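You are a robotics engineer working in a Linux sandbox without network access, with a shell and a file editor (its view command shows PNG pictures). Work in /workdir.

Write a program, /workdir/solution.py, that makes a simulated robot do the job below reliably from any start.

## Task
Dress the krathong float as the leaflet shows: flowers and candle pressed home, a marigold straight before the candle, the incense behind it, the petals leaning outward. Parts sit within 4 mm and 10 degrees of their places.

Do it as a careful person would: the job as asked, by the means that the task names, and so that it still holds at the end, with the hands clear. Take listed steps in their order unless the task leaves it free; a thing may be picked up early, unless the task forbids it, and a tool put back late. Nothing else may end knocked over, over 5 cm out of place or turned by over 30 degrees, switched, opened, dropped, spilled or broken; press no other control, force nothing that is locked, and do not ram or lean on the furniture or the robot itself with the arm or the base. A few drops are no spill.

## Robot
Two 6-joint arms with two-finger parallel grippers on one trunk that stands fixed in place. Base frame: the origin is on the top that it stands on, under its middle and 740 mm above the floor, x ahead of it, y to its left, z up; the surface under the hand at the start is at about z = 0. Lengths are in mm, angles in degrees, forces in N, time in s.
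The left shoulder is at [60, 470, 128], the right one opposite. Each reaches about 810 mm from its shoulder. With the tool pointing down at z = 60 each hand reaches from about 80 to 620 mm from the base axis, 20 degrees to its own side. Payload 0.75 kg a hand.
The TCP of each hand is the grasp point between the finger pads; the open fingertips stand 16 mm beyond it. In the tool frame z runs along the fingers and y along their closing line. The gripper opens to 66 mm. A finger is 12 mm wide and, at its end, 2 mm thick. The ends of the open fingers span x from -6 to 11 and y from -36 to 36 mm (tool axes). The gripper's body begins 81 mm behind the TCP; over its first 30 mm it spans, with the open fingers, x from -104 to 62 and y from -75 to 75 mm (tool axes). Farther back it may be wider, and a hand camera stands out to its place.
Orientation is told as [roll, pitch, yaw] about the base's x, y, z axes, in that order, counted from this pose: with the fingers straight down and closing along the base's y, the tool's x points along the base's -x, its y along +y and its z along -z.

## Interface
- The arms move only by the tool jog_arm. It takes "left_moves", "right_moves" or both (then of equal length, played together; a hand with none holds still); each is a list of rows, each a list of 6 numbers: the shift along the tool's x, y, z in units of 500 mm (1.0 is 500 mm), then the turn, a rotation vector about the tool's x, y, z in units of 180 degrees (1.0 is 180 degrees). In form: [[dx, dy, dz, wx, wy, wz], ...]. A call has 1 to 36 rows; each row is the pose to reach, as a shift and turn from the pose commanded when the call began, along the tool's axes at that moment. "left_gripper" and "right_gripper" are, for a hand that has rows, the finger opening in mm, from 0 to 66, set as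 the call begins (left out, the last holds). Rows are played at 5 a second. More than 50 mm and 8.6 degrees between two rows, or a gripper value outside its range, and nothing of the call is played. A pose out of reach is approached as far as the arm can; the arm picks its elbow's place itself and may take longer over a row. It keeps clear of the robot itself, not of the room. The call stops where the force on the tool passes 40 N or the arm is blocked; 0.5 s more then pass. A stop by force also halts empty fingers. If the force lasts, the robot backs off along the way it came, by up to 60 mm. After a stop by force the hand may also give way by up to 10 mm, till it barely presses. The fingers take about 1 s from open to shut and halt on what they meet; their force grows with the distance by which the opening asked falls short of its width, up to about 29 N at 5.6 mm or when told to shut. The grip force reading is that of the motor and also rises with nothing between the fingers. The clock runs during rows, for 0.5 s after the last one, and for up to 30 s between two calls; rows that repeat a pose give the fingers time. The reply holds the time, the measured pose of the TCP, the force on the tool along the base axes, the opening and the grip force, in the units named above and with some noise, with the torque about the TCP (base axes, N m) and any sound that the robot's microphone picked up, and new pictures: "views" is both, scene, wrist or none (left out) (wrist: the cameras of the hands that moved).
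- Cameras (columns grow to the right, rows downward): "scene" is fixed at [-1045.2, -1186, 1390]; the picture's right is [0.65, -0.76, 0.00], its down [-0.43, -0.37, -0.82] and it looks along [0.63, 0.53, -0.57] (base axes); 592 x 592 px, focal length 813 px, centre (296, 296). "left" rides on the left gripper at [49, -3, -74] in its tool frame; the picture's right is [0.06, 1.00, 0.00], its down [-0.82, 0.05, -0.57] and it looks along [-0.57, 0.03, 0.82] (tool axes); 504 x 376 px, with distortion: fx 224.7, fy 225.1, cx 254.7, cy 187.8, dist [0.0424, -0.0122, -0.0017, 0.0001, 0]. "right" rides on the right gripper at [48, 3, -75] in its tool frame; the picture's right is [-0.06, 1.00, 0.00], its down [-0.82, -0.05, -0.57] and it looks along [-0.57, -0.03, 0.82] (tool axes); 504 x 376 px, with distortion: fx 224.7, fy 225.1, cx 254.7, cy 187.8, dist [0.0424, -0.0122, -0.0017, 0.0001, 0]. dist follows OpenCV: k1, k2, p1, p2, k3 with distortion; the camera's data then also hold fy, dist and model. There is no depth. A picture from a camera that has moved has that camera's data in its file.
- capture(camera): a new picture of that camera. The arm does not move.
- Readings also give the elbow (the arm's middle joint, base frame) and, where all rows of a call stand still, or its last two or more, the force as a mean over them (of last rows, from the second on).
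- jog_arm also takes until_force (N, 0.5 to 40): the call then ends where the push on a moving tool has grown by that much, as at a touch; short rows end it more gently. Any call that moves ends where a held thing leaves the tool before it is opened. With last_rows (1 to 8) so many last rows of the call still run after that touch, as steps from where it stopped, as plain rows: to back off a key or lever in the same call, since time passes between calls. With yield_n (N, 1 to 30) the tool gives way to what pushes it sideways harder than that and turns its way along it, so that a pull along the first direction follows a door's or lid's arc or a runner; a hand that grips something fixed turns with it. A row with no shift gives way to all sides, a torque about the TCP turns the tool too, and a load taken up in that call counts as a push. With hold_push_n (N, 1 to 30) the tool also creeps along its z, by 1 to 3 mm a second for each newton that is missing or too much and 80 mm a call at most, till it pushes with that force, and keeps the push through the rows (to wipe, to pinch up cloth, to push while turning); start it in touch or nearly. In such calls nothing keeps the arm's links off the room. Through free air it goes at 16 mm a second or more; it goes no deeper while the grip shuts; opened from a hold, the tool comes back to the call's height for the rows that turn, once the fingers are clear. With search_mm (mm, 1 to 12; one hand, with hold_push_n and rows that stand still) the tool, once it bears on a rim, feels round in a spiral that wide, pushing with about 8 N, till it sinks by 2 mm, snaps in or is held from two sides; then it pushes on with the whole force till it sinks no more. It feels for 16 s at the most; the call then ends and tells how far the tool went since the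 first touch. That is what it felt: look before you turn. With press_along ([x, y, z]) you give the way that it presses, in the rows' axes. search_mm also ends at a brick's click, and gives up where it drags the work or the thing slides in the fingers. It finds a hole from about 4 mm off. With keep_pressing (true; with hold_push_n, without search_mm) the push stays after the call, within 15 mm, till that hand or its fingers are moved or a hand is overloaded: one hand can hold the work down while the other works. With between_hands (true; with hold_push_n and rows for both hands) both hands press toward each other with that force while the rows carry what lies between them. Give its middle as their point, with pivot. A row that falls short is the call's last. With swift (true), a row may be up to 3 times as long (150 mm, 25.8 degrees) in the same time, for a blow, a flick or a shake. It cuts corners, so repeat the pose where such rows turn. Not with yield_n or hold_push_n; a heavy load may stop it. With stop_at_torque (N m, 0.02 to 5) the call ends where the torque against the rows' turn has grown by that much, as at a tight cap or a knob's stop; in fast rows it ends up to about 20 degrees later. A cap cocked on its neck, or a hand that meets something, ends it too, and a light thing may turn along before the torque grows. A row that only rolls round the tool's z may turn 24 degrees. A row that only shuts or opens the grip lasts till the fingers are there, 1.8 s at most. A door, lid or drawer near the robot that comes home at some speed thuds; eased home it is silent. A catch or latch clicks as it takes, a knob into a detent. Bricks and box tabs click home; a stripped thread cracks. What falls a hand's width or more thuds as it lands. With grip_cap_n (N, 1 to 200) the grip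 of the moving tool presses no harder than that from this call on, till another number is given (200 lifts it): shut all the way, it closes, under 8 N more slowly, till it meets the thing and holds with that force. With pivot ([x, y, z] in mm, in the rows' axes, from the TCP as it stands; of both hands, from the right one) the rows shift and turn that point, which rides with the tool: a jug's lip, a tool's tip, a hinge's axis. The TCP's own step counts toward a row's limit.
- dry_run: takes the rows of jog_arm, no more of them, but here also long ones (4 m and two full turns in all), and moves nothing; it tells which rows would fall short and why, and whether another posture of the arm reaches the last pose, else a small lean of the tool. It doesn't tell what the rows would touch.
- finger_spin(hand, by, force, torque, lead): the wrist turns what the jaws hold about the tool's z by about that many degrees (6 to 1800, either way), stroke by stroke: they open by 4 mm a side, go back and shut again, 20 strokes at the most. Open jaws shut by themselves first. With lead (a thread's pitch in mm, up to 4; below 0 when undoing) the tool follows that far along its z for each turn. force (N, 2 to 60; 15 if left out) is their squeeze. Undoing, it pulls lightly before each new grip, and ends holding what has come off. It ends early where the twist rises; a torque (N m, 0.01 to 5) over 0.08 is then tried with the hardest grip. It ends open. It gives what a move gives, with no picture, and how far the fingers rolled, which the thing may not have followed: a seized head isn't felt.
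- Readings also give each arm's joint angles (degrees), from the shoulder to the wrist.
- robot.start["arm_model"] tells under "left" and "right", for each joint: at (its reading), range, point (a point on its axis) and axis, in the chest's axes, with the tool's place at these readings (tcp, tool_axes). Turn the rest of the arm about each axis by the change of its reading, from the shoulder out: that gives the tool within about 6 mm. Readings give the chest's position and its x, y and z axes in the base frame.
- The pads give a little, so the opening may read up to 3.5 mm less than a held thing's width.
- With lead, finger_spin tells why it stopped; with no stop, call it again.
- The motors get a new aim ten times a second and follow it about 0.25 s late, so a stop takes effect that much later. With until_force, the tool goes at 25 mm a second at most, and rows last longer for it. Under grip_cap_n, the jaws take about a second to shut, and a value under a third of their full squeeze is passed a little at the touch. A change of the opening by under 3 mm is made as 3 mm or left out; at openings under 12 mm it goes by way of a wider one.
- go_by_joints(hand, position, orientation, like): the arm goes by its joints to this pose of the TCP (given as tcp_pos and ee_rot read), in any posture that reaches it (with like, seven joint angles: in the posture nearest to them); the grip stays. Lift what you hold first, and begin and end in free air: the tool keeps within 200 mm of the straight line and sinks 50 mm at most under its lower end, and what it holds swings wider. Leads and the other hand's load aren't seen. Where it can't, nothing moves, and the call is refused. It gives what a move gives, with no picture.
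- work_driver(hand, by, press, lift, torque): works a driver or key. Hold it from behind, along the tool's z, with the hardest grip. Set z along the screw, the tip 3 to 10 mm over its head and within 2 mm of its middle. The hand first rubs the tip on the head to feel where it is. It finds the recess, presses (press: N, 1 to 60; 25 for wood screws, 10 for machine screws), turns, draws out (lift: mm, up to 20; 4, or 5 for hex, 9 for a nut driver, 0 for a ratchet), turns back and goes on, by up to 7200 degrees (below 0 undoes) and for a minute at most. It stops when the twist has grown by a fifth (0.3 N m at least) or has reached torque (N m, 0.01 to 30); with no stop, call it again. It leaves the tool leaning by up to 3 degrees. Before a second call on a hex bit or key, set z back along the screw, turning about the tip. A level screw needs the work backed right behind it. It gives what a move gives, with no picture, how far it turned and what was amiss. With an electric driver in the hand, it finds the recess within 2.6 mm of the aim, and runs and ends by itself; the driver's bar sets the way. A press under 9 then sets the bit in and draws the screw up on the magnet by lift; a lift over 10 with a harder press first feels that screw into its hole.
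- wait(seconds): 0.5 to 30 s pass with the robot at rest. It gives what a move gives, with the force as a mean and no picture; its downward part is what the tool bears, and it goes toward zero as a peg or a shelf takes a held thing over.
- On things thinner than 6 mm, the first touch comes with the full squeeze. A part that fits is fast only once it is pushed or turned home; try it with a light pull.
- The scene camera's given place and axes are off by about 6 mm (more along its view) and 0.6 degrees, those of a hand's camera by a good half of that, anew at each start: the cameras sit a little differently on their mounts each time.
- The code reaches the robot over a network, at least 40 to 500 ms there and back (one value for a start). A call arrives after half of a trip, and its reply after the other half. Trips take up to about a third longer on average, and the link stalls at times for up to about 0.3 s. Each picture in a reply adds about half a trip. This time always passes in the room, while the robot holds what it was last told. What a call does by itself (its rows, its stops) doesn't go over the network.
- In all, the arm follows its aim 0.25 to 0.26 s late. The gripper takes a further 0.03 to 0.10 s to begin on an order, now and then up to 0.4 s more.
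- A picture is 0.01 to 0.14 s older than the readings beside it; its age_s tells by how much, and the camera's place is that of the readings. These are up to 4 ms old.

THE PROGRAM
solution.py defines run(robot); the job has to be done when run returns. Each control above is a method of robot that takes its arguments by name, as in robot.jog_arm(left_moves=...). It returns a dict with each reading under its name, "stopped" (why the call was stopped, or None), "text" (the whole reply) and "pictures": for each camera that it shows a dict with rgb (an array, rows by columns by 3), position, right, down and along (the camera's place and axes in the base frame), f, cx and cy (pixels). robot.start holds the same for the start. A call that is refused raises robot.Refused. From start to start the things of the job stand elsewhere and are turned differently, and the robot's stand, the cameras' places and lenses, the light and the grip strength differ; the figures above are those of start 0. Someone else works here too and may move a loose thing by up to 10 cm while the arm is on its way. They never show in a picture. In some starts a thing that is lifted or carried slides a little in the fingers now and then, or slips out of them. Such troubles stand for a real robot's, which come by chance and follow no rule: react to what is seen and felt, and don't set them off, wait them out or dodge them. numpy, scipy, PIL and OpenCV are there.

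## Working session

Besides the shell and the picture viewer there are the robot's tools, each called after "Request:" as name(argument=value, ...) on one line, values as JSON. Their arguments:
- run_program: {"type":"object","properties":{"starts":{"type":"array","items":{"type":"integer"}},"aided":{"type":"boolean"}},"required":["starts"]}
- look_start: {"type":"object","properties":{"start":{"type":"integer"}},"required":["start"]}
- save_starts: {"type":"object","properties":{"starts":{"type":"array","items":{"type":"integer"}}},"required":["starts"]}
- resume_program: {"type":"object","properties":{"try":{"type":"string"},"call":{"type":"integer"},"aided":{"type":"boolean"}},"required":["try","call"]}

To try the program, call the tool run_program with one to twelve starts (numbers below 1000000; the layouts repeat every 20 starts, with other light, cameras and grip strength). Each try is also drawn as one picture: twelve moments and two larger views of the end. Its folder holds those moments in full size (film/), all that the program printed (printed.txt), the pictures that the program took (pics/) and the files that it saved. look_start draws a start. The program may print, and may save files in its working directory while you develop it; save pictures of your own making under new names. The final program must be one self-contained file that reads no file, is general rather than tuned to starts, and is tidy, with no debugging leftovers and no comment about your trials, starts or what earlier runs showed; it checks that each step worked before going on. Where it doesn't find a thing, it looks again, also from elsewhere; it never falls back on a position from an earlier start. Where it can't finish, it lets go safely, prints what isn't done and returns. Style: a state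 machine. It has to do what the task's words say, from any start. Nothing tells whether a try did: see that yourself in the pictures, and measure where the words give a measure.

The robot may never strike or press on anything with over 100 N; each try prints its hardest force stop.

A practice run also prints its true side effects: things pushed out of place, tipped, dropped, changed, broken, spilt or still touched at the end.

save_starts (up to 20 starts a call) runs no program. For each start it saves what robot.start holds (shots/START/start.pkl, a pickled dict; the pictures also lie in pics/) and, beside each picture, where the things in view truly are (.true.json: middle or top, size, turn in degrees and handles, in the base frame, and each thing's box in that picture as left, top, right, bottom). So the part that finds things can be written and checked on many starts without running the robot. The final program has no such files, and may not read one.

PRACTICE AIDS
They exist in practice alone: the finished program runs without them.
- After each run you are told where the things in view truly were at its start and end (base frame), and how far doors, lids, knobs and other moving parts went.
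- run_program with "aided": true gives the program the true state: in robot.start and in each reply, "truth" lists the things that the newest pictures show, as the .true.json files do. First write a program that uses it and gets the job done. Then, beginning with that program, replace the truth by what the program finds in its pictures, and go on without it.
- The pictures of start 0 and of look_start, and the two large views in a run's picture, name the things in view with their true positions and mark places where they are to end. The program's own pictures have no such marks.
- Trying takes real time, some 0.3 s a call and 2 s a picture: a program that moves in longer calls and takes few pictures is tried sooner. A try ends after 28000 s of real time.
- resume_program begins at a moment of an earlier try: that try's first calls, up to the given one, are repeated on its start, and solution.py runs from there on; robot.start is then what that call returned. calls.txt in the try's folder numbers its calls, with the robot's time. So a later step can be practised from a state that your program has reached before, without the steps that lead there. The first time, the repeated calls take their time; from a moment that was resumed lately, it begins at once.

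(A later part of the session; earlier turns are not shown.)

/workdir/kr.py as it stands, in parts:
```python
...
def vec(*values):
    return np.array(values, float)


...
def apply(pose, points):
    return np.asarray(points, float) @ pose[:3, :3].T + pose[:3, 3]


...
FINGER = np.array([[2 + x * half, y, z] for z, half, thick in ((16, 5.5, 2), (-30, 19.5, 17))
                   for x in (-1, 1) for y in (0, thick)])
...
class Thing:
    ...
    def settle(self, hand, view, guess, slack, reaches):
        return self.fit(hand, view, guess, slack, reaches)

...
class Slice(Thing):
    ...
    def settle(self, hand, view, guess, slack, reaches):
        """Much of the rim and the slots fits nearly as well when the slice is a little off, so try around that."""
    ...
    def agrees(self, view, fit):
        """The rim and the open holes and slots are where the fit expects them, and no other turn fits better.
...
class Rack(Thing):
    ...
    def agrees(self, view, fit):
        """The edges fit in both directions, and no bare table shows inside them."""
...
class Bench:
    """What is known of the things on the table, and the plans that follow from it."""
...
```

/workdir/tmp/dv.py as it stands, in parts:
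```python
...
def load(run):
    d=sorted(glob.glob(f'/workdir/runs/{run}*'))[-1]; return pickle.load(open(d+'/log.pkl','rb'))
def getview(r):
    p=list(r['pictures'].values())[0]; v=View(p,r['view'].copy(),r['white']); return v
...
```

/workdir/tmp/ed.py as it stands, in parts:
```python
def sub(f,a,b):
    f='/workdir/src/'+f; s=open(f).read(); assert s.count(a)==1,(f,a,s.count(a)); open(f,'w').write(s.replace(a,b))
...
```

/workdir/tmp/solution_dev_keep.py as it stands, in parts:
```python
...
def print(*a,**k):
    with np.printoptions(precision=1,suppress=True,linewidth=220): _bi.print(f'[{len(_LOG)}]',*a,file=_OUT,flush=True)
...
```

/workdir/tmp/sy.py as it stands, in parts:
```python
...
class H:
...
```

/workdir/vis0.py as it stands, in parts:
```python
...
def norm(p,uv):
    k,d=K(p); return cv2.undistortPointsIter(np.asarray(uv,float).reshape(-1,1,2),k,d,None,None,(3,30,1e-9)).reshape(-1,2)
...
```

```bash
cd /workdir && cat src/b_arm.py; cat devwrap.py; cat build.py
```

```text
# ---------------------------------------------------------------- the arms

UPPER_ARM, FOREARM, HAND = vec(60.0, 0.0, 300.0), 300.0, 199.7
JOINT_LOW = vec(-170, -98, 24, -165, -100, -168)
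JOINT_HIGH = vec(170, 66, 160, 165, 121, 168)
STIFFNESS = np.radians(vec(43, 265, 227, 10.4, 37, 10.4))      # N m per degree
PLAY = vec(0.22, 0.7, 0.45, 0.05, 0.05, 0.35)                  # half the friction band, degrees


class Trouble(Exception):
    """A step did not work out; the text says how."""


class Arm:
    """One arm. Its poses are as the motors read them; see Hand for true ones."""

    def __init__(self, robot, side):
        self.robot, self.side = robot, side
        self.signs = vec(-1, 1, 1, -1, 1, -1) if side == "left" else np.ones(6)
        self.shoulder = robot.start["chest position"] + vec(*robot.start["arm_model"][side]["point"][1])
        self.take(robot.start)
        self.command = self.read.copy()
        self.snapped = False
        self.sag = np.zeros(6)      # what the aim of each joint has to add for it to get there
        self.load = np.zeros(6)     # where each joint's aim lies in its friction band, -1 to 1
        self.lags = []              # by how much the joints trailed their aims after each step of a creep

    def take(self, reply):
        def reading(name):
            return np.array(reply[f"{self.side}_{name}"], float)
        roll, pitch, yaw = reading("ee_rot")
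        self.read = shift(reading("tcp_pos")) @ rot_z(yaw) @ rot_y(pitch) @ rot_x(roll) @ rot_y(180)
        self.joints = reading("joint angles")[[0, 1, 3, 4, 5, 6]] * self.signs
        self.force = reading("contact_force")
        self.width = float(reading("width"))
        self.reply = reply

    def frames(self, q):
        waist = shift(self.shoulder) @ rot_z(q[0])
        upper = waist @ rot_y(q[1])
        elbow = upper @ shift(UPPER_ARM) @ rot_y(q[2])
        roll = elbow @ shift(0, 0, FOREARM) @ rot_z(q[3])
        wrist = roll @ rot_y(q[4])
        return waist, upper, elbow, roll, wrist, wrist @ shift(0, 0, HAND) @ rot_z(q[5])

    def forward(self, q):
        return self.frames(q)[-1]

    def solve(self, pose):
        """Joint angles for a pose, elbow up; the arm stretches toward one that is too far."""
        wrist = pose[:3, 3] - HAND * pose[:3, 2] - self.shoulder
        upper, offset = length(UPPER_ARM), np.arctan2(UPPER_ARM[0], UPPER_ARM[2])
        bend = np.arccos(np.clip((wrist @ wrist - upper ** 2 - FOREARM ** 2) / (2 * upper * FOREARM), -1, 1))
        lift = np.arctan2(length(wrist[:2]), wrist[2]) - np.arctan2(FOREARM * np.sin(bend),
                                                                    upper + FOREARM * np.cos(bend))
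        q = [heading(wrist), np.degrees(lift - offset), np.degrees(bend + offset)]
        m = (rot_y(-q[1] - q[2]) @ rot_z(-q[0]) @ pose)[:3, :3]
        return np.r_[q, np.degrees([np.arctan2(m[1, 2], m[0, 2]), np.arccos(np.clip(m[2, 2], -1, 1)),
                                    np.arctan2(m[2, 1], -m[2, 0])])]

    def margin(self, pose):
        """Degrees by which the pose stays inside the joints' useful ranges."""
        q = self.solve(pose)
        return float(min((q - JOINT_LOW).min(), (JOINT_HIGH - q).min(), q[4] - 15.0))

    def send(self, poses, grip=None, **options):
        """Play commanded poses as rows and keep track of the command and the joints' friction."""
        before, aim_before, self.lags = self.joints, self.solve(self.command), []
        steps = [inverse(self.command) @ pose for pose in poses]
        options[f"{self.side}_moves"] = [np.r_[s[:3, 3] / 500, rotvec_of(s) / 180].tolist() for s in steps]
        if grip is not None:
            options[f"{self.side}_gripper"] = float(grip)
        self.take(self.robot.jog_arm(**options))
        self.snapped |= "snap" in self.reply["text"]
        if self.reply["stopped"] or "out of reach" in self.reply["text"]:
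            self.command, self.load = self.read.copy(), np.zeros(6)
            raise Trouble(f"the {self.side} arm stopped: {self.reply['stopped'] or 'out of reach'}")
        self.command = poses[-1]
        slip = self.solve(self.command) - aim_before - (self.joints - before)
        self.load = np.clip(self.load + slip / PLAY, -1, 1)

    def play(self, aims, **options):
        """Command these joint angles in turn, in rows and calls of a size that the robot takes."""
        poses, last = [], self.command
        for goal in map(self.forward, aims):
            change = difference(goal, last)
            count = int(max(length(change[:3]) / 48, length(change[3:]) / 8.4)) + 1
            poses += [nudge(last, change * k / count) for k in range(1, count + 1)]
            last = goal
        while poses:
            count = 1
            while count < min(len(poses), 36) and length(difference(poses[count], self.command)[3:]) < 165:
                count += 1
            self.send(poses[:count], **options)
            poses = poses[count:]

    def follow(self, path, touching=False, **options):
        """Pass through read poses, with each joint's aim led across its friction band."""
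        q, load, aims = self.solve(self.read), self.load, []
        if not touching:
            self.sag = self.solve(self.command) - q - load * PLAY
        load = load * (np.abs([self.solve(pose) - q for pose in path]).max(axis=0) > 0.01)
        for pose in path:
            step = self.solve(pose) - q
            q, load = q + step, np.where(np.abs(step) > 0.05, np.sign(step), load)
            aims.append(q + self.sag + load * PLAY)
        self.play(aims, **options)
        self.load = load

    def bear(self, path, point, force, bias=0.0):
        """Pass through read poses while a point of the tool pushes with this force."""
        aims = []
        for pose in path:
            q = self.solve(pose)
            torques = [np.cross(apply(pose, point) - frame[:3, 3], force) @ frame[:3, axis] / 1000
                       for frame, axis in zip(self.frames(q), (2, 1, 1, 2, 1, 2))]
            aims.append(q + self.sag + torques / STIFFNESS + np.sign(torques) * PLAY * (0, 1, 0, 0, 0, 0) + bias)
        self.play(aims)
        self.load = np.zeros(6)

    def lean_on(self, depth):
        """Aim the shoulder lower by about this much, to tell a joint that sticks from a touch."""
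        reach = length((self.read[:3, 3] - self.shoulder)[:2])
        self.play([self.solve(self.command) + vec(0, np.degrees(depth / reach), 0, 0, 0, 0)] * 2)

    def relax(self):
        """Stop pushing and stay in place."""
        self.bear([self.read] * 2, np.zeros(3), np.zeros(3))

    def grip(self, opening, **options):
        self.send([self.command] * 2, grip=opening, **options)

    def straight(self, start, goal, step):
        """Poses on a straight line; the hand turns the way that its joints allow."""
        q0, q1 = self.solve(start), self.solve(goal)
        turn = max(length(difference(goal, start)[3:]), abs(q1[5] - q0[5] - q1[0] + q0[0]))
        count = int(max(length(goal[:3, 3] - start[:3, 3]) / step, turn / 7.0)) + 1
        path = []
        for t in np.arange(1, count + 1) / count:
            pose = nudge(start, difference(goal, start) * t) if turn < 20 else self.forward(q0 + (q1 - q0) * t)
            pose[:3, 3] = start[:3, 3] * (1 - t) + goal[:3, 3] * t
            path.append(pose)
        return path


# ---- development recorder
import pickle as _pk, traceback as _tb, sys as _sys, builtins as _bi, time as _time
_OUT=open('notes.txt','w'); _LOG=[]
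def print(*a,**k):
    with np.printoptions(precision=1,suppress=True,linewidth=220): _bi.print(f'[{len(_LOG)}]',*a,file=_OUT,flush=True)
def note(*a):
    if globals().get("QUIET"): return
    if len(a)==1 and isinstance(a[0],View):
        h=_sys._getframe(1).f_locals['self']; e=_LOG[-1]; e['view']=a[0].pose.copy(); e['white']=h.white; e['mount']=h.mount.copy(); e['doubt']=a[0].doubt; e['width']=h.width
        if h.part: e['part']=(h.part.kind.name,h.part.local.copy()); e['gripped']=copy.copy(h.part.gripped)
        j=_JOB[0]
        e['things']=[None if t.pose is None else t.pose.copy() for t in (j.slice,*j.bench.racks)]; e['filled']=[x.part is not None for x in j.slice.seats]
        e['racked']=[isinstance(p.holder,Rack) for p in j.bench.parts[:20]]; e['seat']=j.seat and j.slice.seats.index(j.seat)
        return
    print(*[round(x,2) if isinstance(x,float) else '' if isinstance(x,View) else x for x in a])
_JOB=[None]; _init=Job.__init__
def _keep(self,robot): _JOB[0]=self; _init(self,robot)
Job.__init__=_keep
class _Rec:
    def __init__(s,r):
        s.r=r; s.Refused=r.Refused; s.start=dict(r.start)
        if 'arm_model' not in s.start: s.start['arm_model']=_pk.load(open('/workdir/shots/10/start.pkl','rb'))['arm_model']
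    def __getattr__(s,n):
        def f(**kw):
            r=getattr(s.r,n)(**kw); fr=_sys._getframe(1); names=[]
            while fr and len(names)<12: names.append(fr.f_code.co_name); fr=fr.f_back
            names=[x for x in names if x not in('send','follow','play','look','run','<module>','_run_code','_run_module_code','run_path','_run_module_as_main')]
            d=dict(r); d.update(call=n,kw=kw,tag='<'.join(names[:3]),cpu=_time.process_time()); _LOG.append(d); return r
        return f
_run=run
def run(robot):
    rec=_Rec(robot)
    try: _run(rec)
    except Exception: print(_tb.format_exc())
    finally:
        _pk.dump(_LOG,open('log.pkl','wb')); _pk.dump(rec.start,open('start.pkl','wb'))
        _OUT.flush(); _bi.print(''.join(open('notes.txt').readlines()[-2:])[-160:])
_give=Job.give_up
def give_up(self):
    note('GIVEUP',self.kind and self.kind.name)
    if self.hand.part or len(self.surveyed)<2 or globals().get('STRICT'): return _give(self)
    self.slice.seats.remove(self.bench.open_seats(self.hand,self.kind)[0]); self.effort=0; self.seat=None
    return self.choose
Job.give_up=give_up
import sys,glob,re
# build.py final | dev [extra file]
src=''.join(open(f).read() for f in sorted(glob.glob('/workdir/src/*.py')))
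if sys.argv[1]=='final': open('/workdir/solution.py','w').write(re.sub(r'(?m)^ *note\(.*\n','',src).rstrip()+'\n')
else:
    open('/workdir/kr.py','w').write(src+'\ndef note(*a): pass\n')
    extra=open(sys.argv[2]).read() if len(sys.argv)>2 else ''
    open('/workdir/solution.py','w').write(src+'\n'+extra+'\n'+open('/workdir/devwrap.py').read())
```

View /workdir/tmp/a.jpg

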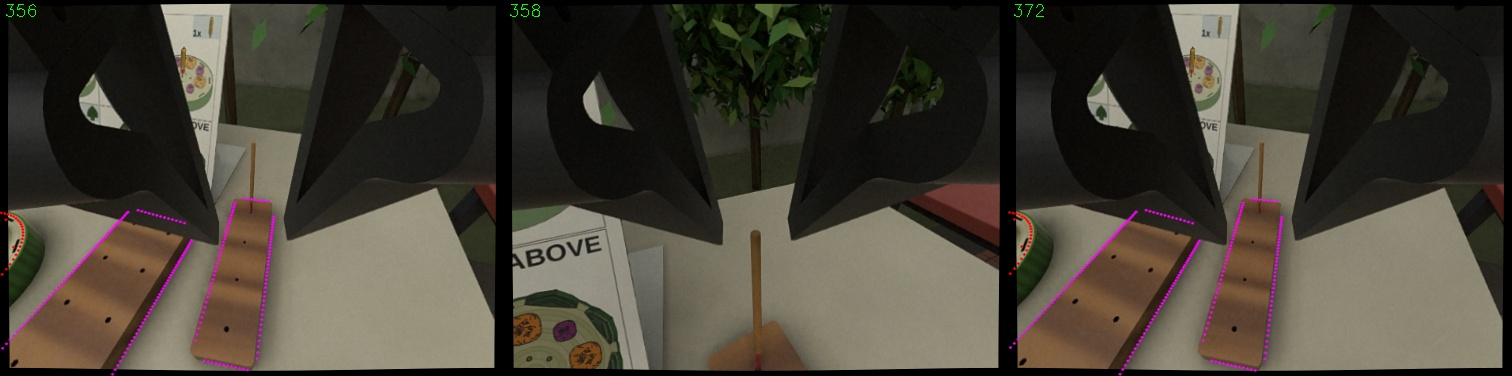

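```bash
cd /workdir && cat src/c_vision.py; sed -n 1,102p src/a_geom.py
```

```text
# ---------------------------------------------------------------- pictures

def ramp(value, zero, one):
    return np.clip((value - zero) / (one - zero), 0.0, 1.0)


def sample(image, pixels):
    """The image's values at any array of pixel positions."""
    pixels = np.asarray(pixels, np.float32)
    count = pixels.size // 2
    grid = np.zeros((count // 64 + 1, 64, 2), np.float32)
    grid.reshape(-1, 2)[:count] = pixels.reshape(-1, 2)
    values = cv2.remap(image, grid, None, cv2.INTER_LINEAR).reshape((-1,) + image.shape[2:])
    return values[:count].reshape(pixels.shape[:-1] + image.shape[2:])


class View:
    """An undistorted picture, its colours relative to the table's, and the camera's pose."""

    def __init__(self, picture, pose, white):
        self.pose, self.focal = pose, picture["f"]
        self.centre = vec(picture["cx"], picture["cy"]) - 0.5
        lens = np.array([[self.focal, 0, self.centre[0]], [0, picture["fy"], self.centre[1]], [0, 0, 1]])
        self.matrix = lens.copy()
        self.matrix[1, 1] = self.focal
        self.size = vec(*picture["rgb"].shape[1::-1])
        maps = cv2.initUndistortRectifyMap(lens, np.asarray(picture["dist"], float), None, self.matrix,
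                                           picture["rgb"].shape[1::-1], cv2.CV_32FC1)
        self.raw = cv2.remap(picture["rgb"].astype(np.float32), *maps, cv2.INTER_LINEAR)
        self.cover = []     # bodies close before the camera: the fingers and what they hold
        self.paint(white)

    def paint(self, white):
        self.rgb = self.raw / np.float32(white)
        self.masks, self.marks = {}, None
        red, green, blue = np.moveaxis(cv2.GaussianBlur(self.rgb, (0, 0), 0.7) + 0.015, 2, 0)
        self.bright = np.maximum(np.maximum(red, green), blue)
        self.red, self.blue = np.log(red / green), np.log(blue / green)

    def mask(self, colour):
        """How surely each pixel has this colour, from 0 to 1."""
        if colour not in self.masks:
            self.masks[colour] = np.minimum.reduce(COLOURS[colour](self)).astype(np.float32)
        return self.masks[colour]

    def project(self, points):
        local = apply(inverse(self.pose), points)
        return local[..., :2] / np.maximum(local[..., 2:], 1.0) * self.focal + self.centre

    def shows(self, pixels, border=4):
        return ((pixels > border) & (pixels < self.size - 1 - border)).all(axis=-1)

    def share(self, colour, points):
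        """How much of the colour shows at each point."""
        return sample(self.mask(colour), self.project(points))

    def free_of(self, bodies):
        """A mask of what neither these convex bodies nor the hand hide."""
        free = 1 - cv2.morphologyEx(self.mask("black"), cv2.MORPH_OPEN, np.ones((15, 15), np.uint8))
        for body in self.cover + bodies:
            pixels = self.project(body)
            if np.abs(pixels).max() < 5000:
                cv2.fillConvexPoly(free, cv2.convexHull(np.round(pixels).astype(np.int32)), 0.0)
        return cv2.erode(free, np.ones((5, 5), np.uint8))

    def in_sight(self, points, free):
        pixels = self.project(points)
        return self.shows(pixels, 10) & (sample(free, pixels) > 0.5)

    def spots(self):
        """Centres and areas of small dark marks on a lighter ground."""
        if self.marks is not None:
            return self.marks
        grey = self.rgb[..., :2].mean(axis=2)
        ground = cv2.morphologyEx(grey, cv2.MORPH_CLOSE, np.ones((15, 15), np.uint8))
        dark = (grey < 0.6 * ground).astype(np.uint8)
        faint = (grey < 0.82 * ground) & (cv2.dilate(dark, np.ones((11, 11), np.uint8)) == 0)
        count, labels, boxes, _ = cv2.connectedComponentsWithStats(dark | faint)
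        found = []
        for label, (x, y, width, height, area) in enumerate(boxes[1:count], 1):
            if not (2 < area < 1200 and self.shows(vec(x, y)) and self.shows(vec(x + width, y + height))):
                continue
            window = np.s_[y - 3:y + height + 3, x - 3:x + width + 3]
            core = (labels[window] == label).astype(np.uint8)
            near = cv2.dilate(core, np.ones((5, 5), np.uint8)) > 0
            around = grey[window][(cv2.dilate(core, np.ones((7, 7), np.uint8)) > 0) & ~near]
            level = np.median(around) + 1e-3
            weight = ramp(grey[window], 0.85 * level, 0.15 * level) * near
            if level > 0.25 and np.percentile(around, 5) > 0.55 * level and weight.sum() > 0.08 * area:
                rows, columns = np.mgrid[window]
                found.append([(weight * columns).sum() / weight.sum(), (weight * rows).sum() / weight.sum(),
                              weight.sum()])
        self.marks = np.array(found).reshape(-1, 3)
        return self.marks


COLOURS = {
    "black": lambda v: [ramp(v.bright, 0.62, 0.48), ramp(np.abs(v.red), 0.42, 0.28),
                        ramp(np.abs(v.blue), 0.55, 0.4)],
    "cloth": lambda v: [ramp(v.bright, 0.5, 0.65), ramp(np.abs(v.red), 0.16, 0.08), ramp(np.abs(v.blue), 0.2, 0.1)],
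    "cream": lambda v: [ramp(v.bright, 0.85, 1.1), ramp(v.red, -0.01, -0.035), ramp(v.blue, 0.09, 0.03)],
    "pale": lambda v: [ramp(v.rgb[..., 0], 0.4, 0.55), ramp(v.red, -0.22, -0.12), ramp(v.red, 0.14, 0.06)],
    "wood": lambda v: [ramp(v.red, 0.1, 0.24), ramp(v.blue, 0.0, -0.08), ramp(v.blue, -0.85, -0.65)],
    "orange": lambda v: [ramp(v.red, 0.3, 0.4), ramp(v.blue, -0.55, -0.85)],
    "yellow": lambda v: [ramp(v.red, 0.45, 0.35), ramp(v.red, 0.0, 0.1), ramp(v.blue, -0.5, -0.8)],
    "purple": lambda v: [ramp(v.red, 0.2, 0.4), ramp(v.blue, 0.2, 0.5)],
    "red": lambda v: [ramp(v.red, 0.5, 0.9), ramp(v.blue, 0.5, 0.3), ramp(v.blue, -0.45, -0.25)],
    "green": lambda v: [ramp(v.red, -0.02, -0.18), ramp(v.blue + v.red, -0.35, -0.55)],
    "other": lambda v: [1 - v.mask("green")],
}


def silhouette(view, corners, spacing=4.0):
    """Points along the outline of a convex body, with the outward normals in the picture."""
    pixels = view.project(corners)
    order = cv2.convexHull(pixels.astype(np.float32), returnPoints=False).ravel()
    sides = pixels[np.roll(order, -1)] - pixels[order]
    spans = np.linalg.norm(sides, axis=1) + 1e-9
    ends = np.cumsum(spans)
    along = np.linspace(0, ends[-1], int(np.clip(ends[-1] / spacing, 12, 400)), endpoint=False) + 0.5
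    side = np.minimum(np.searchsorted(ends, along), len(order) - 1)
    part = (1 - (ends[side] - along) / spans[side])[:, None]
    points = corners[order[side]] * (1 - part) + corners[np.roll(order, -1)[side]] * part
    return points, sides[side][:, ::-1] * vec(1, -1) / spans[side, None]


def trace(view, points, normals, colour, reach, ground=None):
    """Where the colour ends across an expected outline: rows of point, normal and found pixel."""
    shown = view.shows(view.project(points))
    points, normals, pixels = points[shown], normals[shown], view.project(points[shown])
    steps = np.arange(-reach - 3.0, reach + 3.1, 0.5)
    lines = pixels[:, None] + normals[:, None] * steps[:, None]
    inside = sample(view.mask(colour), lines) > 0.5
    ends = inside[:, 6:-7] & ~inside[:, 7:-6] & inside[:, 3:-10] & ~inside[:, 11:-2]
    at = np.where(ends, np.abs(steps[6:-7] + 0.25), np.inf).argmin(axis=1)
    rows = np.arange(len(points))
    window = lines[rows[:, None], at[:, None] + np.arange(14)]
    colours = sample(view.rgb, window)
    inner, outer = colours[:, 1:4].mean(axis=1), colours[:, -4:-1].mean(axis=1)
    contrast = ((inner - outer) ** 2).sum(axis=1) + 1e-9
    filled = np.einsum("nkc,nc->nk", colours[:, 3:11] - outer[:, None], inner - outer) / contrast[:, None]
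    found = window[:, 3] + normals * (0.5 * np.clip(filled, 0, 1).sum(axis=1, keepdims=True) - 0.25)
    beyond = window[:, -1]
    free = sample(view.mask(ground), beyond) > 0.5 if ground else sample(view.mask("black"), beyond) < 0.5
    good = ends[rows, at] & free & view.shows(found, 10) & (contrast > 0.002)
    return np.c_[points, normals, found, np.ones(len(points))][good]


def trace_shade(view, points, normals, reach, hues):
    """Like trace, where pale ground meets a darker mark whose red lies between two bounds."""
    steps = np.arange(-reach - 3.0, reach + 3.1, 0.5)
    lines = view.project(points)[:, None] + normals[:, None] * steps[:, None]
    level, hue = sample(view.rgb[..., 0].copy(), lines), sample(view.red, lines)[:, 9:-3]
    fall = level[:, :-4] - level[:, 4:]
    before, here, after = fall[:, 3:-5], fall[:, 4:-4], fall[:, 5:-3]
    edges = ((here >= before) & (here > after) & (level[:, 8:-4] < 0.78 * level[:, 1:-11])
             & (sample(view.mask("pale"), lines)[:, 1:-11] > 0.5) & (hue > hues[0]) & (hue < hues[1]))
    at = (np.arange(len(points)), np.where(edges, np.abs(steps[6:-6]), np.inf).argmin(axis=1))
    finer = 0.25 * (after[at] - before[at]) / np.maximum(2 * here[at] - before[at] - after[at], 1e-6)
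    found = lines[:, 6:-6][at] + normals * finer[:, None]
    return np.c_[points, normals, found, np.ones(len(points))][edges[at]]


def trace_rise(view, points, normal, reach):
    """Like trace, where the picture gets brighter most steeply along one direction."""
    steps = np.arange(-reach - 2.0, reach + 2.1, 0.5)
    pixels = view.project(points)
    level = sample(view.rgb[..., 0] + view.rgb[..., 2], pixels[:, None] + normal * steps[:, None])
    rise = np.maximum(level[:, 4:] - level[:, :-4], 0)
    share = (rise / (level[:, 4:] + level[:, :-4] + 0.1))[:, 1:-1]
    weights = rise ** 2 * (np.abs(np.arange(rise.shape[1]) - 1 - share.argmax(axis=1)[:, None]) <= 4) + 1e-12
    found = pixels + normal * (weights @ steps[2:-2] / weights.sum(axis=1))[:, None]
    return np.c_[points, np.tile(normal, (len(points), 1)), found, np.ones(len(points))][share.max(axis=1) > 0.08]


def colour_steps(view, pixel, along, before, beyond):
    """Where the colour changes abruptly along a direction: pairs of distance from a pixel and strength."""
    steps = np.arange(-before - 2.5, beyond + 2.6, 0.5)
    band = pixel + steps[:, None, None] * along + np.arange(-2.5, 3)[:, None] * along[::-1] * vec(1, -1)
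    colours = cv2.GaussianBlur(sample(view.rgb, band).mean(axis=1), (1, 7), 1.0)
    change = np.linalg.norm(colours[4:] - colours[:-4], axis=1)
    strength = 10 * change / (np.linalg.norm(colours[2:-2], axis=1) + 0.15)
    found = []
    for k in range(3, len(change) - 3):
        if strength[k] > 0.5 and change[k - 3:k + 4].argmax() == 3:
            finer = 0.25 * (change[k + 1] - change[k - 1]) / (2 * change[k] - change[k - 1] - change[k + 1])
            found.append((steps[k + 2] + finer, strength[k]))
    return found


def trace_pin(view, pose, start, radius, channels):
    """Follow a thin pin from this far above its point to where it ends; return that pixel."""
    point, shaft = view.project(apply(pose, [[0, 0, 0], [0, 0, start]]))
    span, along = length(point - shaft), unit(point - shaft)
    across = along[::-1] * vec(1, -1)
    steps, sides = np.arange(0, span + 36, 0.5), np.arange(-20, 20.1, 0.5)
    pixels = shaft + steps[:, None, None] * along + sides[:, None] * across
    strip = cv2.GaussianBlur(sample(view.rgb, pixels) @ np.float32(channels), (0, 0), 1.0)
    gap = int(2 * radius * view.focal / length(pose[:3, 3] - view.pose[:3, 3])) + 5
    beside = np.stack([np.roll(strip, gap, axis=1), np.roll(strip, -gap, axis=1)])
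    ridge, step_up = strip - beside.max(axis=0), strip - beside.min(axis=0)
    lines = np.array([first + slope * steps for first in np.arange(-6, 6.1, 0.25)
                      for slope in np.arange(-0.16, 0.17, 0.02)])
    cells = np.stack(np.broadcast_arrays(2 * (lines - sides[0]), 2 * steps), -1)
    on_shaft = steps < max(0.8 * span, 6)
    best = np.maximum(sample(ridge, cells[:, on_shaft]), 0).sum(axis=1).argmax()
    if np.percentile(sample(ridge, cells[best, on_shaft]), 70) < 0.12:
        return None
    heights = sample(step_up, cells[best])
    level = np.median(heights[on_shaft])
    end = int((heights < 0.5 * level).argmax())
    at_hole = end >= 10 and sum(channels) < 0 and heights[end - 8:end].max() > 1.45 * level
    if end < 10 or at_hole or not view.shows(pixels[end, 40], 12):
        return None
    return shaft + (steps[end] - 0.25) * along + lines[best, end - 6] * across


def weighted(rows, weight):
    rows[:, 7] = weight
    return rows


def pin_down(points, pixels, weight):
    """Rows like those of trace for points that were found in both directions."""
    return np.vstack([np.c_[points, np.tile(normal, (len(points), 1)), pixels, np.full(len(points), weight)]
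                      for normal in np.eye(2)])


class Fit:
    """A body's pose, moved from a guess until its features lie where the picture shows them.

    match(pose, reach) gives the rows of trace; spread tells how far the guess may be off
    (a shift along and a turn about the axes of frame).
    """

    def __init__(self, view, guess, match, spread, reaches, frame):
        self.change, self.pose = np.zeros(6), guess
        prior = np.diag(1 / np.square(spread))
        for reach in reaches:
            self.rows = rows = match(self.pose, reach)
            body = apply(inverse(self.pose), rows[:, :3])
            for softness in (reach, reach / 2, reach / 4, reach / 4):
                points = apply(self.pose, body)
                pixels = view.project(points)
                self.misses = ((rows[:, 5:7] - pixels) * rows[:, 3:5]).sum(axis=1)
                slant = -((pixels - view.centre) * rows[:, 3:5]).sum(axis=1)
                depth = apply(inverse(view.pose), points)[:, 2:]
                push = np.c_[rows[:, 3:5] * view.focal, slant] / depth @ view.pose[:3, :3].T @ frame[:3, :3]
                lever = apply(inverse(frame), points) - self.change[:3]
                slopes = np.c_[push, np.radians(np.cross(lever, push))]
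                weights = rows[:, 7] / (1 + (self.misses / max(softness, 0.6)) ** 2)
                self.information = slopes.T @ (slopes * weights[:, None]) + prior
                self.change += np.linalg.solve(self.information,
                                               slopes.T @ (weights * self.misses) - prior @ self.change)
                self.pose = frame @ shift(self.change[:3]) @ rot(self.change[3:]) @ inverse(frame) @ guess
        self.count = int((np.abs(self.misses) < 1.2).sum())
        self.doubt = np.sqrt(np.diag(np.linalg.inv(self.information)))


"""Dress a krathong float with two arms, guided by the hand cameras."""
import copy
import itertools
from dataclasses import dataclass

import cv2
import numpy as np
from scipy.optimize import least_squares
from scipy.spatial.transform import Rotation

# ---------------------------------------------------------------- geometry
# Lengths are in mm and angles in degrees. A pose is a 4 x 4 matrix.

UP = np.array([0.0, 0.0, 1.0])


def vec(*values):
    return np.array(values, float)


def length(v):
    return float(np.linalg.norm(v))


def unit(v):
    return np.asarray(v, float) / max(length(v), 1e-9)


def heading(v):
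    return float(np.degrees(np.arctan2(v[1], v[0])))


def shift(x, y=None, z=None):
    pose = np.eye(4)
    pose[:3, 3] = x if y is None else (x, y, z)
    return pose


def _turn(i, j, angle):
    c, s = np.cos(np.radians(angle)), np.sin(np.radians(angle))
    pose = np.eye(4)
    pose[i, i], pose[i, j], pose[j, i], pose[j, j] = c, -s, s, c
    return pose


def rot_x(angle):
    return _turn(1, 2, angle)


def rot_y(angle):
    return _turn(2, 0, angle)


def rot_z(angle):
    return _turn(0, 1, angle)


def rot(rotvec):
    pose = np.eye(4)
    pose[:3, :3] = cv2.Rodrigues(np.radians(np.asarray(rotvec, float)))[0]
    return pose


def rotvec_of(pose):
    return Rotation.from_matrix(pose[:3, :3]).as_rotvec(degrees=True)


def inverse(pose):
    out = np.eye(4)
    out[:3, :3] = pose[:3, :3].T
    out[:3, 3] = -pose[:3, :3].T @ pose[:3, 3]
    return out


def apply(pose, points):
    return np.asarray(points, float) @ pose[:3, :3].T + pose[:3, 3]


def nudge(pose, change, about=None):
    """The pose shifted by change[:3] and turned by change[3:], both along the outer axes."""
    about = pose[:3, 3] if about is None else about
    return shift(about + change[:3]) @ rot(change[3:]) @ shift(-about) @ pose


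def difference(a, b):
    """The shift and turn that take pose b to pose a."""
    return np.r_[a[:3, 3] - b[:3, 3], rotvec_of(a @ inverse(b))]


def raised(pose, height):
    return shift(0, 0, height) @ pose


def flat(x, y, yaw):
    return shift(x, y, 0.0) @ rot_z(yaw)


def hand_pose(position, yaw, lean=0.0):
    """Fingers down with the camera looking toward yaw, leaning forward by lean."""
    return shift(position) @ rot_z(yaw) @ rot_y(180.0 - lean)
```

```bash
cd /workdir && awk -F'[][]' '$2>=350 && $2<=400' runs/067_start713/notes.txt | cut -c1-200 | head -90; cat tmp/sy.py
```

```text
[350] agree 9 9 0 71 74
[350] agree 8 8 0 67 70
[350] agree 34 35 5 54 65
[350] agree 5 8 28 70 76
[350] agree 9 9 0 72 75
[350] rack not tracked
[352] agree 50 50 0 82 89
[352] stick rack [ 404.9 -347.8] 6.3 trim [ 0.1 -0.8 -0.2] n 82 doubt [1.75, 1.59, 1.4, 0.44, 0.44, 0.3]
[352] == pick
[352] incense pick cost 0.06 [ 479.5 -339.6    4. ] [ 25.8   8.4 110.5 -27.9  43.6  60.9] 91.12
[354] agree 9 9 0 71 73
[354] agree 7 7 0 65 67
[354] agree 5 6 28 4 6
[354] agree 33 34 4 53 65
[354] agree 7 7 0 71 73
[354] rack not tracked
[356] agree 69 70 0 95 108
[356] stick rack [ 404.8 -347.9] 6.4 trim [ 0.7 -0.9 -0.2] n 95 doubt [1.68, 1.54, 1.28, 0.41, 0.43, 0.24]
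[356] == pick
[356] incense pick cost 0.06 [ 479.4 -339.6    4. ] [ 25.7   8.3 110.5 -27.9  43.5  60.8] 91.12
[358] agree 9 9 0 69 71
[358] agree 9 9 0 71 73
[358] agree 34 34 5 51 62
[358] agree 6 9 26 72 76
[358] agree 10 10 0 71 74
[358] rack not tracked
[360] agree 47 47 0 84 86
[360] stick rack [ 404.7 -348. ] 6.3 trim [ 0.1 -0.9 -0.2] n 84 doubt [1.8, 1.58, 1.45, 0.44, 0.44, 0.31]
[360] == pick
[360] incense pick cost 0.06 [ 479.3 -339.7    4. ] [ 25.8   8.3 110.5 -27.9  43.6  60.9] 91.12
[362] agree 7 7 0 67 69
[362] agree 7 7 0 67 70
[362] agree 33 33 4 50 59
[362] agree 3 4 41 3 4
[362] agree 7 7 0 71 73
[362] rack not tracked
[364] agree 70 70 0 98 108
[364] stick rack [ 404.8 -348. ] 6.4 trim [ 0.5 -0.9 -0.2] n 98 doubt [1.7, 1.53, 1.29, 0.41, 0.43, 0.24]
[364] == pick
[364] incense pick cost 0.06 [ 479.4 -339.6    4. ] [ 25.7   8.3 110.5 -27.9  43.5  60.8] 91.12
[366] agree 7 7 0 71 72
[366] agree 6 6 0 67 70
[366] agree 35 35 4 55 65
[366] agree 5 5 41 67 68
[366] agree 6 6 0 70 72
[366] rack not tracked
[368] agree 49 50 0 87 89
[368] stick rack [ 405.  -348.1] 6.3 trim [ 0.  -0.9 -0.2] n 87 doubt [1.77, 1.56, 1.46, 0.43, 0.44, 0.3]
[368] == pick
[368] incense pick cost 0.06 [ 479.6 -339.8    4. ] [ 25.7   8.4 110.5 -27.9  43.6  60.9] 91.12
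[370] agree 7 7 0 68 70
[370] agree 7 7 0 67 70
[370] agree 34 34 4 55 63
[370] agree 3 5 30 4 6
[370] agree 7 7 0 68 72
[370] rack not tracked
[372] agree 48 48 0 83 87
[372] stick rack [ 405.1 -348. ] 6.3 trim [ 0.1 -0.9 -0.2] n 83 doubt [1.73, 1.58, 1.42, 0.44, 0.44, 0.3]
[372] == pick
[372] incense pick cost 0.06 [ 479.7 -339.9    4. ] [ 25.7   8.4 110.4 -27.9  43.6  60.9] 91.12
[374] agree 6 6 0 66 68
[374] agree 6 6 0 66 68
[374] agree 35 35 3 56 67
[374] stick rack [ 468.1 -260.2] -84.2 trim [-1.1  2.4 -1. ] n 56 doubt [2.01, 0.86, 1.86, 0.3, 0.59, 0.93]
[374] moved [ -4.    5.1   0.   -0.   -0.  -90.5] shown 0.84
[374] == pick
[374] incense pick cost 0.03 [ 475.7 -334.8    4. ] [ 25.6   7.2 112.1 -26.1  41.   54.7] 91.12
[376] agree 28 28 10 46 57
[376] agree 30 30 10 51 62
[376] agree 13 13 66 16 16
[376] agree 28 28 9 48 59
[376] agree 3 4 3 28 45
[376] rack not tracked
[378] agree 19 19 28 20 22
[378] agree 19 19 28 20 25
[378] agree 79 79 0 89 98
[378] stick rack [ 404.1 -345.3] 6.5 trim [-0.1 -0.2 -0.1] n 89 doubt [2.81, 1.94, 1.25, 0.52, 0.61, 0.34]
[378] == pick
[378] incense pick cost 0.05 [ 478.6 -336.8    4. ] [ 26.2   8.4 110.4 -28.   43.7  61.1] 91.12
[380] agree 9 9 0 69 71
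[380] agree 9 9 0 70 72
[380] agree 34 34 5 53 65
[380] agree 5 7 27 6 8
[380] agree 8 8 0 70 73
[380] rack not tracked
[382] agree 52 52 0 71 86
[382] stick rack [ 404.5 -346.3] 6.4 trim [ 0.2 -0.4 -0.1] n 71 doubt [1.76, 1.7, 1.43, 0.47, 0.44, 0.29]
[382] == pick
[382] incense pick cost 0.05 [ 479. -338.    4.] [ 26.    8.4 110.4 -28.   43.7  61.1] 91.12
[384] agree 7 7 0 68 71
# sy.py RUN : per view with slice tracked, the head inlier ratio and what a yaw multi-start finds
from dv import *
import re,glob
class H:
    def __init__(s,v,r): s.p=v.pose@inverse(r['mount'])
    def true(s,read): return s.p
def setup(r):
    v=getview(r); v.doubt=r['doubt']; v.read=None; h=H(v,r); S=Slice(); S.pose=r['things'][0]
    v.cover=[apply(h.p,(FINGER+vec(0,r['width']/2,0))*vec(1,s,1)) for s in (-1,1)]
    if 'part' in r: v.cover+=[apply(h.p@r['part'][1],b) for b in (KINDS[r['part'][0]].body,KINDS[r['part'][0]].stem)]
    for s,f in zip(S.seats,r['filled']):
        if f: s.part=(Petal if s.kind=='petal' else Part)(s.kind,S,s.home)
    return v,h,S
def ratio(f):
    k=f.rows[:,7]==HEAD_WEIGHT; return int((np.abs(f.misses[k])<1.3).sum()),int(k.sum())
if __name__=='__main__':
  for d in sorted(glob.glob(f'/workdir/runs/{sys.argv[1]}*')):
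    L=pickle.load(open(d+'/log.pkl','rb')); ns=sorted({int(m[1]) for m in re.finditer(r'(?m)^\[(\d+)\] slice ',open(d+'/notes.txt').read())}); out=[]; rs=[]
    for n in ns:
        r=L[n-1]
        if 'view' not in r or r['things'][0] is None or sum(r['filled'])<4: continue
        v,h,S=setup(r); f=S.fit(h,v,S.pose,3.0,(6,3,2)); a,b=ratio(f)
        if not S.agrees(v,f): continue
        rs.append(a/max(b,1))
        if a<0.55*b: out.append(f'{n}:{a}/{b}')
    print(d.split('/')[-1],len(rs),np.percentile(rs,[1,5,25,50]).round(2).tolist(),' '.join(out),flush=True)
```

```bash
cd /workdir/tmp && cat dv.py | head -40; cat ed.py; python - <<'E'
from ed import *
sub('c_vision.py','''    spans = np.linalg.norm(sides, axis=1) + 1e-9
    ends = np.cumsum(spans)
''','''    spans = np.linalg.norm(sides, axis=1) + 1e-9
    shares = np.minimum(spans, 4 * np.linalg.norm(corners[np.roll(order, -1)] - corners[order], axis=1) + 1e-9)
    ends = np.cumsum(shares)        # a side that passes close by the camera must not take all the points
''')
sub('c_vision.py','part = (1 - (ends[side] - along) / spans[side])[:, None]','part = (1 - (ends[side] - along) / shares[side])[:, None]')
E
cd .. && python build.py dev && cat > tmp/rk.py <<'E'
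# rk.py RUN rackindex calls... : offline rack tracking
from dv import *
import glob,kr
from sy import H
kr.note=lambda *a: print('   ',*a)
d=sorted(glob.glob(f'/workdir/runs/{sys.argv[1]}*'))[0]
L=pickle.load(open(d+'/log.pkl','rb')); k=int(sys.argv[2])
for n in map(int,sys.argv[3:]):
    r=L[n-1]; v=getview(r); v.doubt=r['doubt']; v.read=None; h=H(v,r)
    v.cover=[apply(h.p,(FINGER+vec(0,r['width']/2,0))*vec(1,s,1)) for s in (-1,1)]
    B=Bench()
    for t,p in zip((B.slice,*B.racks),r['things']): t.pose=p
    for p,rk in zip(B.parts,r['racked']):
        if not rk: p.holder=None
    R=B.racks[k]
    f=R.settle(h,v,R.pose,3.0,(6,3,2)); print(n,R.agrees(v,f),f.change.round(1),f.doubt.round(1))
E
cd tmp && python rk.py 067_start713 1 350 354 358 362 366 370 374
```

```text
import sys,pickle,glob,numpy as np
sys.path.insert(0,'/workdir')
from kr import *
np.set_printoptions(precision=1,suppress=True,linewidth=220)
def load(run):
    d=sorted(glob.glob(f'/workdir/runs/{run}*'))[-1]; return pickle.load(open(d+'/log.pkl','rb'))
def getview(r):
    p=list(r['pictures'].values())[0]; v=View(p,r['view'].copy(),r['white']); return v
def topdown(v,F,hx,hy,sc=2.5):
    a,b=np.meshgrid(np.arange(-hx,hx,1/sc),np.arange(hy,-hy,-1/sc)); X=apply(F,np.stack([a,b,0*a],-1))
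    return np.clip(cv2.remap(v.raw,v.project(X).astype(np.float32),None,cv2.INTER_CUBIC),0,255).astype(np.uint8)[...,::-1].copy()
def show(v,pts=(),sc=2,col=(0,255,255),crop=None,gamma=1):
    im=cv2.resize((255*np.clip(v.raw/255,0,1)**gamma).astype(np.uint8)[...,::-1].copy(),None,fx=sc,fy=sc,interpolation=cv2.INTER_CUBIC)
    for P,c in pts:
        for p in np.reshape(P,(-1,2)):
            if np.abs(p).max()<5000: cv2.circle(im,tuple(np.round(((p+.5)*sc-.5)*16).astype(int).tolist()),12,c,-1,cv2.LINE_AA,4)
    im=im[::-1,::-1]
    if crop: im=im[int(crop[1]*sc):int(crop[3]*sc),int(crop[0]*sc):int(crop[2]*sc)]
    return im.copy()
def montage(ims,cols,name='/workdir/tmp/a.jpg'):
    h=max(i.shape[0] for i in ims); w=max(i.shape[1] for i in ims)
    M=np.zeros((h*((len(ims)+cols-1)//cols),w*cols,3),np.uint8)
    for k,i in enumerate(ims): M[k//cols*h:k//cols*h+i.shape[0],k%cols*w:k%cols*w+i.shape[1]]=i
    cv2.imwrite(name,M); print(M.shape)
def wrap(a): return (a+180.)%360.-180.
def sub(f,a,b):
    f='/workdir/src/'+f; s=open(f).read(); assert s.count(a)==1,(f,a,s.count(a)); open(f,'w').write(s.replace(a,b))
def between(f,a,b,new):
    f='/workdir/src/'+f; s=open(f).read(); i=s.index(a); j=s.index(b,i) if b else len(s); open(f,'w').write(s[:i]+new+s[j:])
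    agree 36 36 0 95 98
350 True [-0.8  1.4 -0.5  0.5  0.1  0.4] [1.6 0.7 1.7 0.3 0.5 0.9]
    agree 34 34 0 94 96
354 True [-1.   1.2 -0.5  0.6  0.1  0.3] [1.6 0.7 1.7 0.3 0.5 0.9]
    agree 35 35 0 94 97
358 True [-0.7  1.4 -0.4  0.5  0.   0.4] [1.6 0.7 1.7 0.3 0.5 0.9]
    agree 34 34 0 93 95
362 True [-0.8  1.4 -0.5  0.5  0.1  0.3] [1.6 0.7 1.7 0.3 0.5 0.9]
    agree 34 34 0 95 98
366 True [-0.9  1.2 -0.5  0.6  0.1  0.3] [1.6 0.7 1.7 0.3 0.5 0.9]
    agree 34 34 0 94 96
370 True [-1.   1.4 -0.5  0.5  0.1  0.3] [1.6 0.7 1.7 0.3 0.5 0.9]
    agree 33 33 0 92 94
374 True [-1.   1.6 -0.5  0.5  0.1  0.3] [1.6 0.7 1.7 0.3 0.5 0.9]
```

```bash
cd /workdir && ls runs/066_start717 runs/066_start717/film; cat runs/066_start717/printed.txt; sed -n 368,420p runs/066_start717/calls.txt | cut -c1-220
```

```text
runs/066_start717:
calls.txt
film
film.png
pics
printed.txt
solution.py

runs/066_start717/film:
00_0s.png
01_25s.png
02_55s.png
03_96s.png
04_122s.png
05_154s.png
06_192s.png
07_239s.png
08_296s.png
09_419s.png
10_518s.png
11_622s.png
Not done: 1 x incense not set in the slice.
Not done: 8 x petal not set in the slice.
Gave up: there is no incense in the rack.
368 553.2 s jog_arm
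369 554.2 s jog_arm
370 555.2 s jog_arm
371 556.4 s jog_arm
372 558.0 s jog_arm
373 558.0 s capture
374 563.4 s jog_arm
375 563.5 s capture
376 564.5 s jog_arm
377 566.3 s jog_arm
378 568.1 s jog_arm
379 569.9 s jog_arm
380 570.9 s jog_arm
381 572.1 s jog_arm
382 573.7 s jog_arm
383 578.1 s jog_arm
384 578.2 s capture
385 584.0 s jog_arm
386 584.1 s capture
387 585.2 s jog_arm
388 586.8 s jog_arm
389 588.8 s jog_arm
390 590.5 s jog_arm
391 591.5 s jog_arm
392 592.7 s jog_arm
393 594.3 s jog_arm
394 598.5 s jog_arm
395 598.6 s capture
396 600.3 s jog_arm
397 601.7 s jog_arm
398 601.8 s capture
399 603.5 s jog_arm
400 604.9 s jog_arm
401 605.0 s capture
402 606.7 s jog_arm
403 608.1 s jog_arm
404 608.2 s capture
405 609.8 s jog_arm
406 611.2 s jog_arm
407 611.3 s capture
408 613.0 s jog_arm
409 614.4 s jog_arm
410 614.5 s capture
411 616.2 s jog_arm
412 617.6 s jog_arm
413 617.7 s capture
414 622.2 s jog_arm
```

```bash
cd /workdir && ls runs/066_start717/pics | tail -60 | tr '\n' ' '; sed -n 330,368p runs/066_start717/calls.txt | tr '\n' ';'
```

```text
328_right.json 328_right.png 332_right.json 332_right.png 334_right.json 334_right.png 338_right.json 338_right.png 347_right.json 347_right.png 351_right.json 351_right.png 357_right.json 357_right.png 361_right.json 361_right.png 363_right.json 363_right.png 366_right.json 366_right.png 377_right.json 377_right.png 380_right.json 380_right.png 387_right.json 387_right.png 391_right.json 391_right.png 393_right.json 393_right.png 396_right.json 396_right.png 402_right.json 402_right.png 404_right.json 404_right.png 408_right.json 408_right.png 418_right.json 418_right.png 420_right.json 420_right.png 430_right.json 430_right.png 432_right.json 432_right.png 441_right.json 441_right.png 444_right.json 444_right.png 447_right.json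 447_right.png 450_right.json 450_right.png 454_right.json 454_right.png 457_right.json 457_right.png 460_right.json 460_right.png 330 496.4 s jog_arm;331 497.4 s jog_arm;332 499.4 s jog_arm;333 501.0 s jog_arm;334 501.1 s capture;335 508.0 s jog_arm;336 510.4 s jog_arm;337 510.4 s capture;338 511.7 s jog_arm;339 513.5 s jog_arm;340 515.3 s jog_arm;341 516.9 s jog_arm;342 518.3 s jog_arm;343 518.4 s capture;344 519.6 s jog_arm;345 526.3 s jog_arm;346 528.7 s jog_arm;347 528.8 s capture;348 530.7 s jog_arm;349 530.8 s capture;350 532.9 s jog_arm;351 534.3 s jog_arm;352 534.4 s capture;353 536.7 s jog_arm;354 537.7 s jog_arm;355 538.6 s jog_arm;356 539.6 s jog_arm;357 541.2 s jog_arm;358 541.3 s capture;359 543.2 s jog_arm;360 543.3 s capture;361 545.6 s jog_arm;362 547.0 s jog_arm;363 547.1 s capture;364 549.4 s jog_arm;365 550.4 s jog_arm;366 551.2 s jog_arm;367 552.0 s jog_arm;368 553.2 s jog_arm;
```

```bash
cd /workdir && cat > tmp/pm.py <<'E'
# pm.py RUNDIR cols scale names... : montage of raw pictures (turned upright like ov)
import sys,cv2,numpy as np,glob
d=sorted(glob.glob(f'/workdir/runs/{sys.argv[1]}*'))[0]; cols=int(sys.argv[2]); sc=float(sys.argv[3]); ims=[]
for n in sys.argv[4:]:
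    f=glob.glob(f'{d}/pics/{int(n):03d}_*.png')[0]; im=cv2.resize(cv2.imread(f)[::-1,::-1].copy(),None,fx=sc,fy=sc,interpolation=cv2.INTER_CUBIC)
    cv2.putText(im,n,(4,16),0,.55,(0,255,0),1); ims.append(im)
h,w=ims[0].shape[:2]; M=np.zeros((h*((len(ims)+cols-1)//cols),w*cols,3),np.uint8)
for k,i in enumerate(ims): M[k//cols*h:k//cols*h+h,k%cols*w:k%cols*w+w]=i
cv2.imwrite('/workdir/tmp/a.jpg',M)
E
python tmp/pm.py 066_start717 3 1 387 408 418 420 430 432 441 444 460; python - <<'E'
import json
for n in (380,418,420,430,432,441,444):
    j=json.load(open(f'/workdir/runs/066_start717/pics/{n}_right.json')); print(n,j['position'],j['along'])
E
```

```text
380 [431.4, -250.0, 214.6] [-0.201, -0.8802, -0.4298]
418 [258.6, -82.9, 195.9] [0.152, 0.8386, -0.5232]
420 [453.1, -452.3, 211.7] [-0.0324, 0.8954, -0.4441]
430 [203.7, -122.0, 285.1] [0.3534, 0.6049, -0.7136]
432 [401.9, -433.4, 210.7] [0.4905, 0.7328, -0.4716]
441 [206.7, -118.4, 284.3] [0.3578, 0.5944, -0.7202]
444 [205.0, -120.4, 284.5] [0.3276, 0.6047, -0.726]
```

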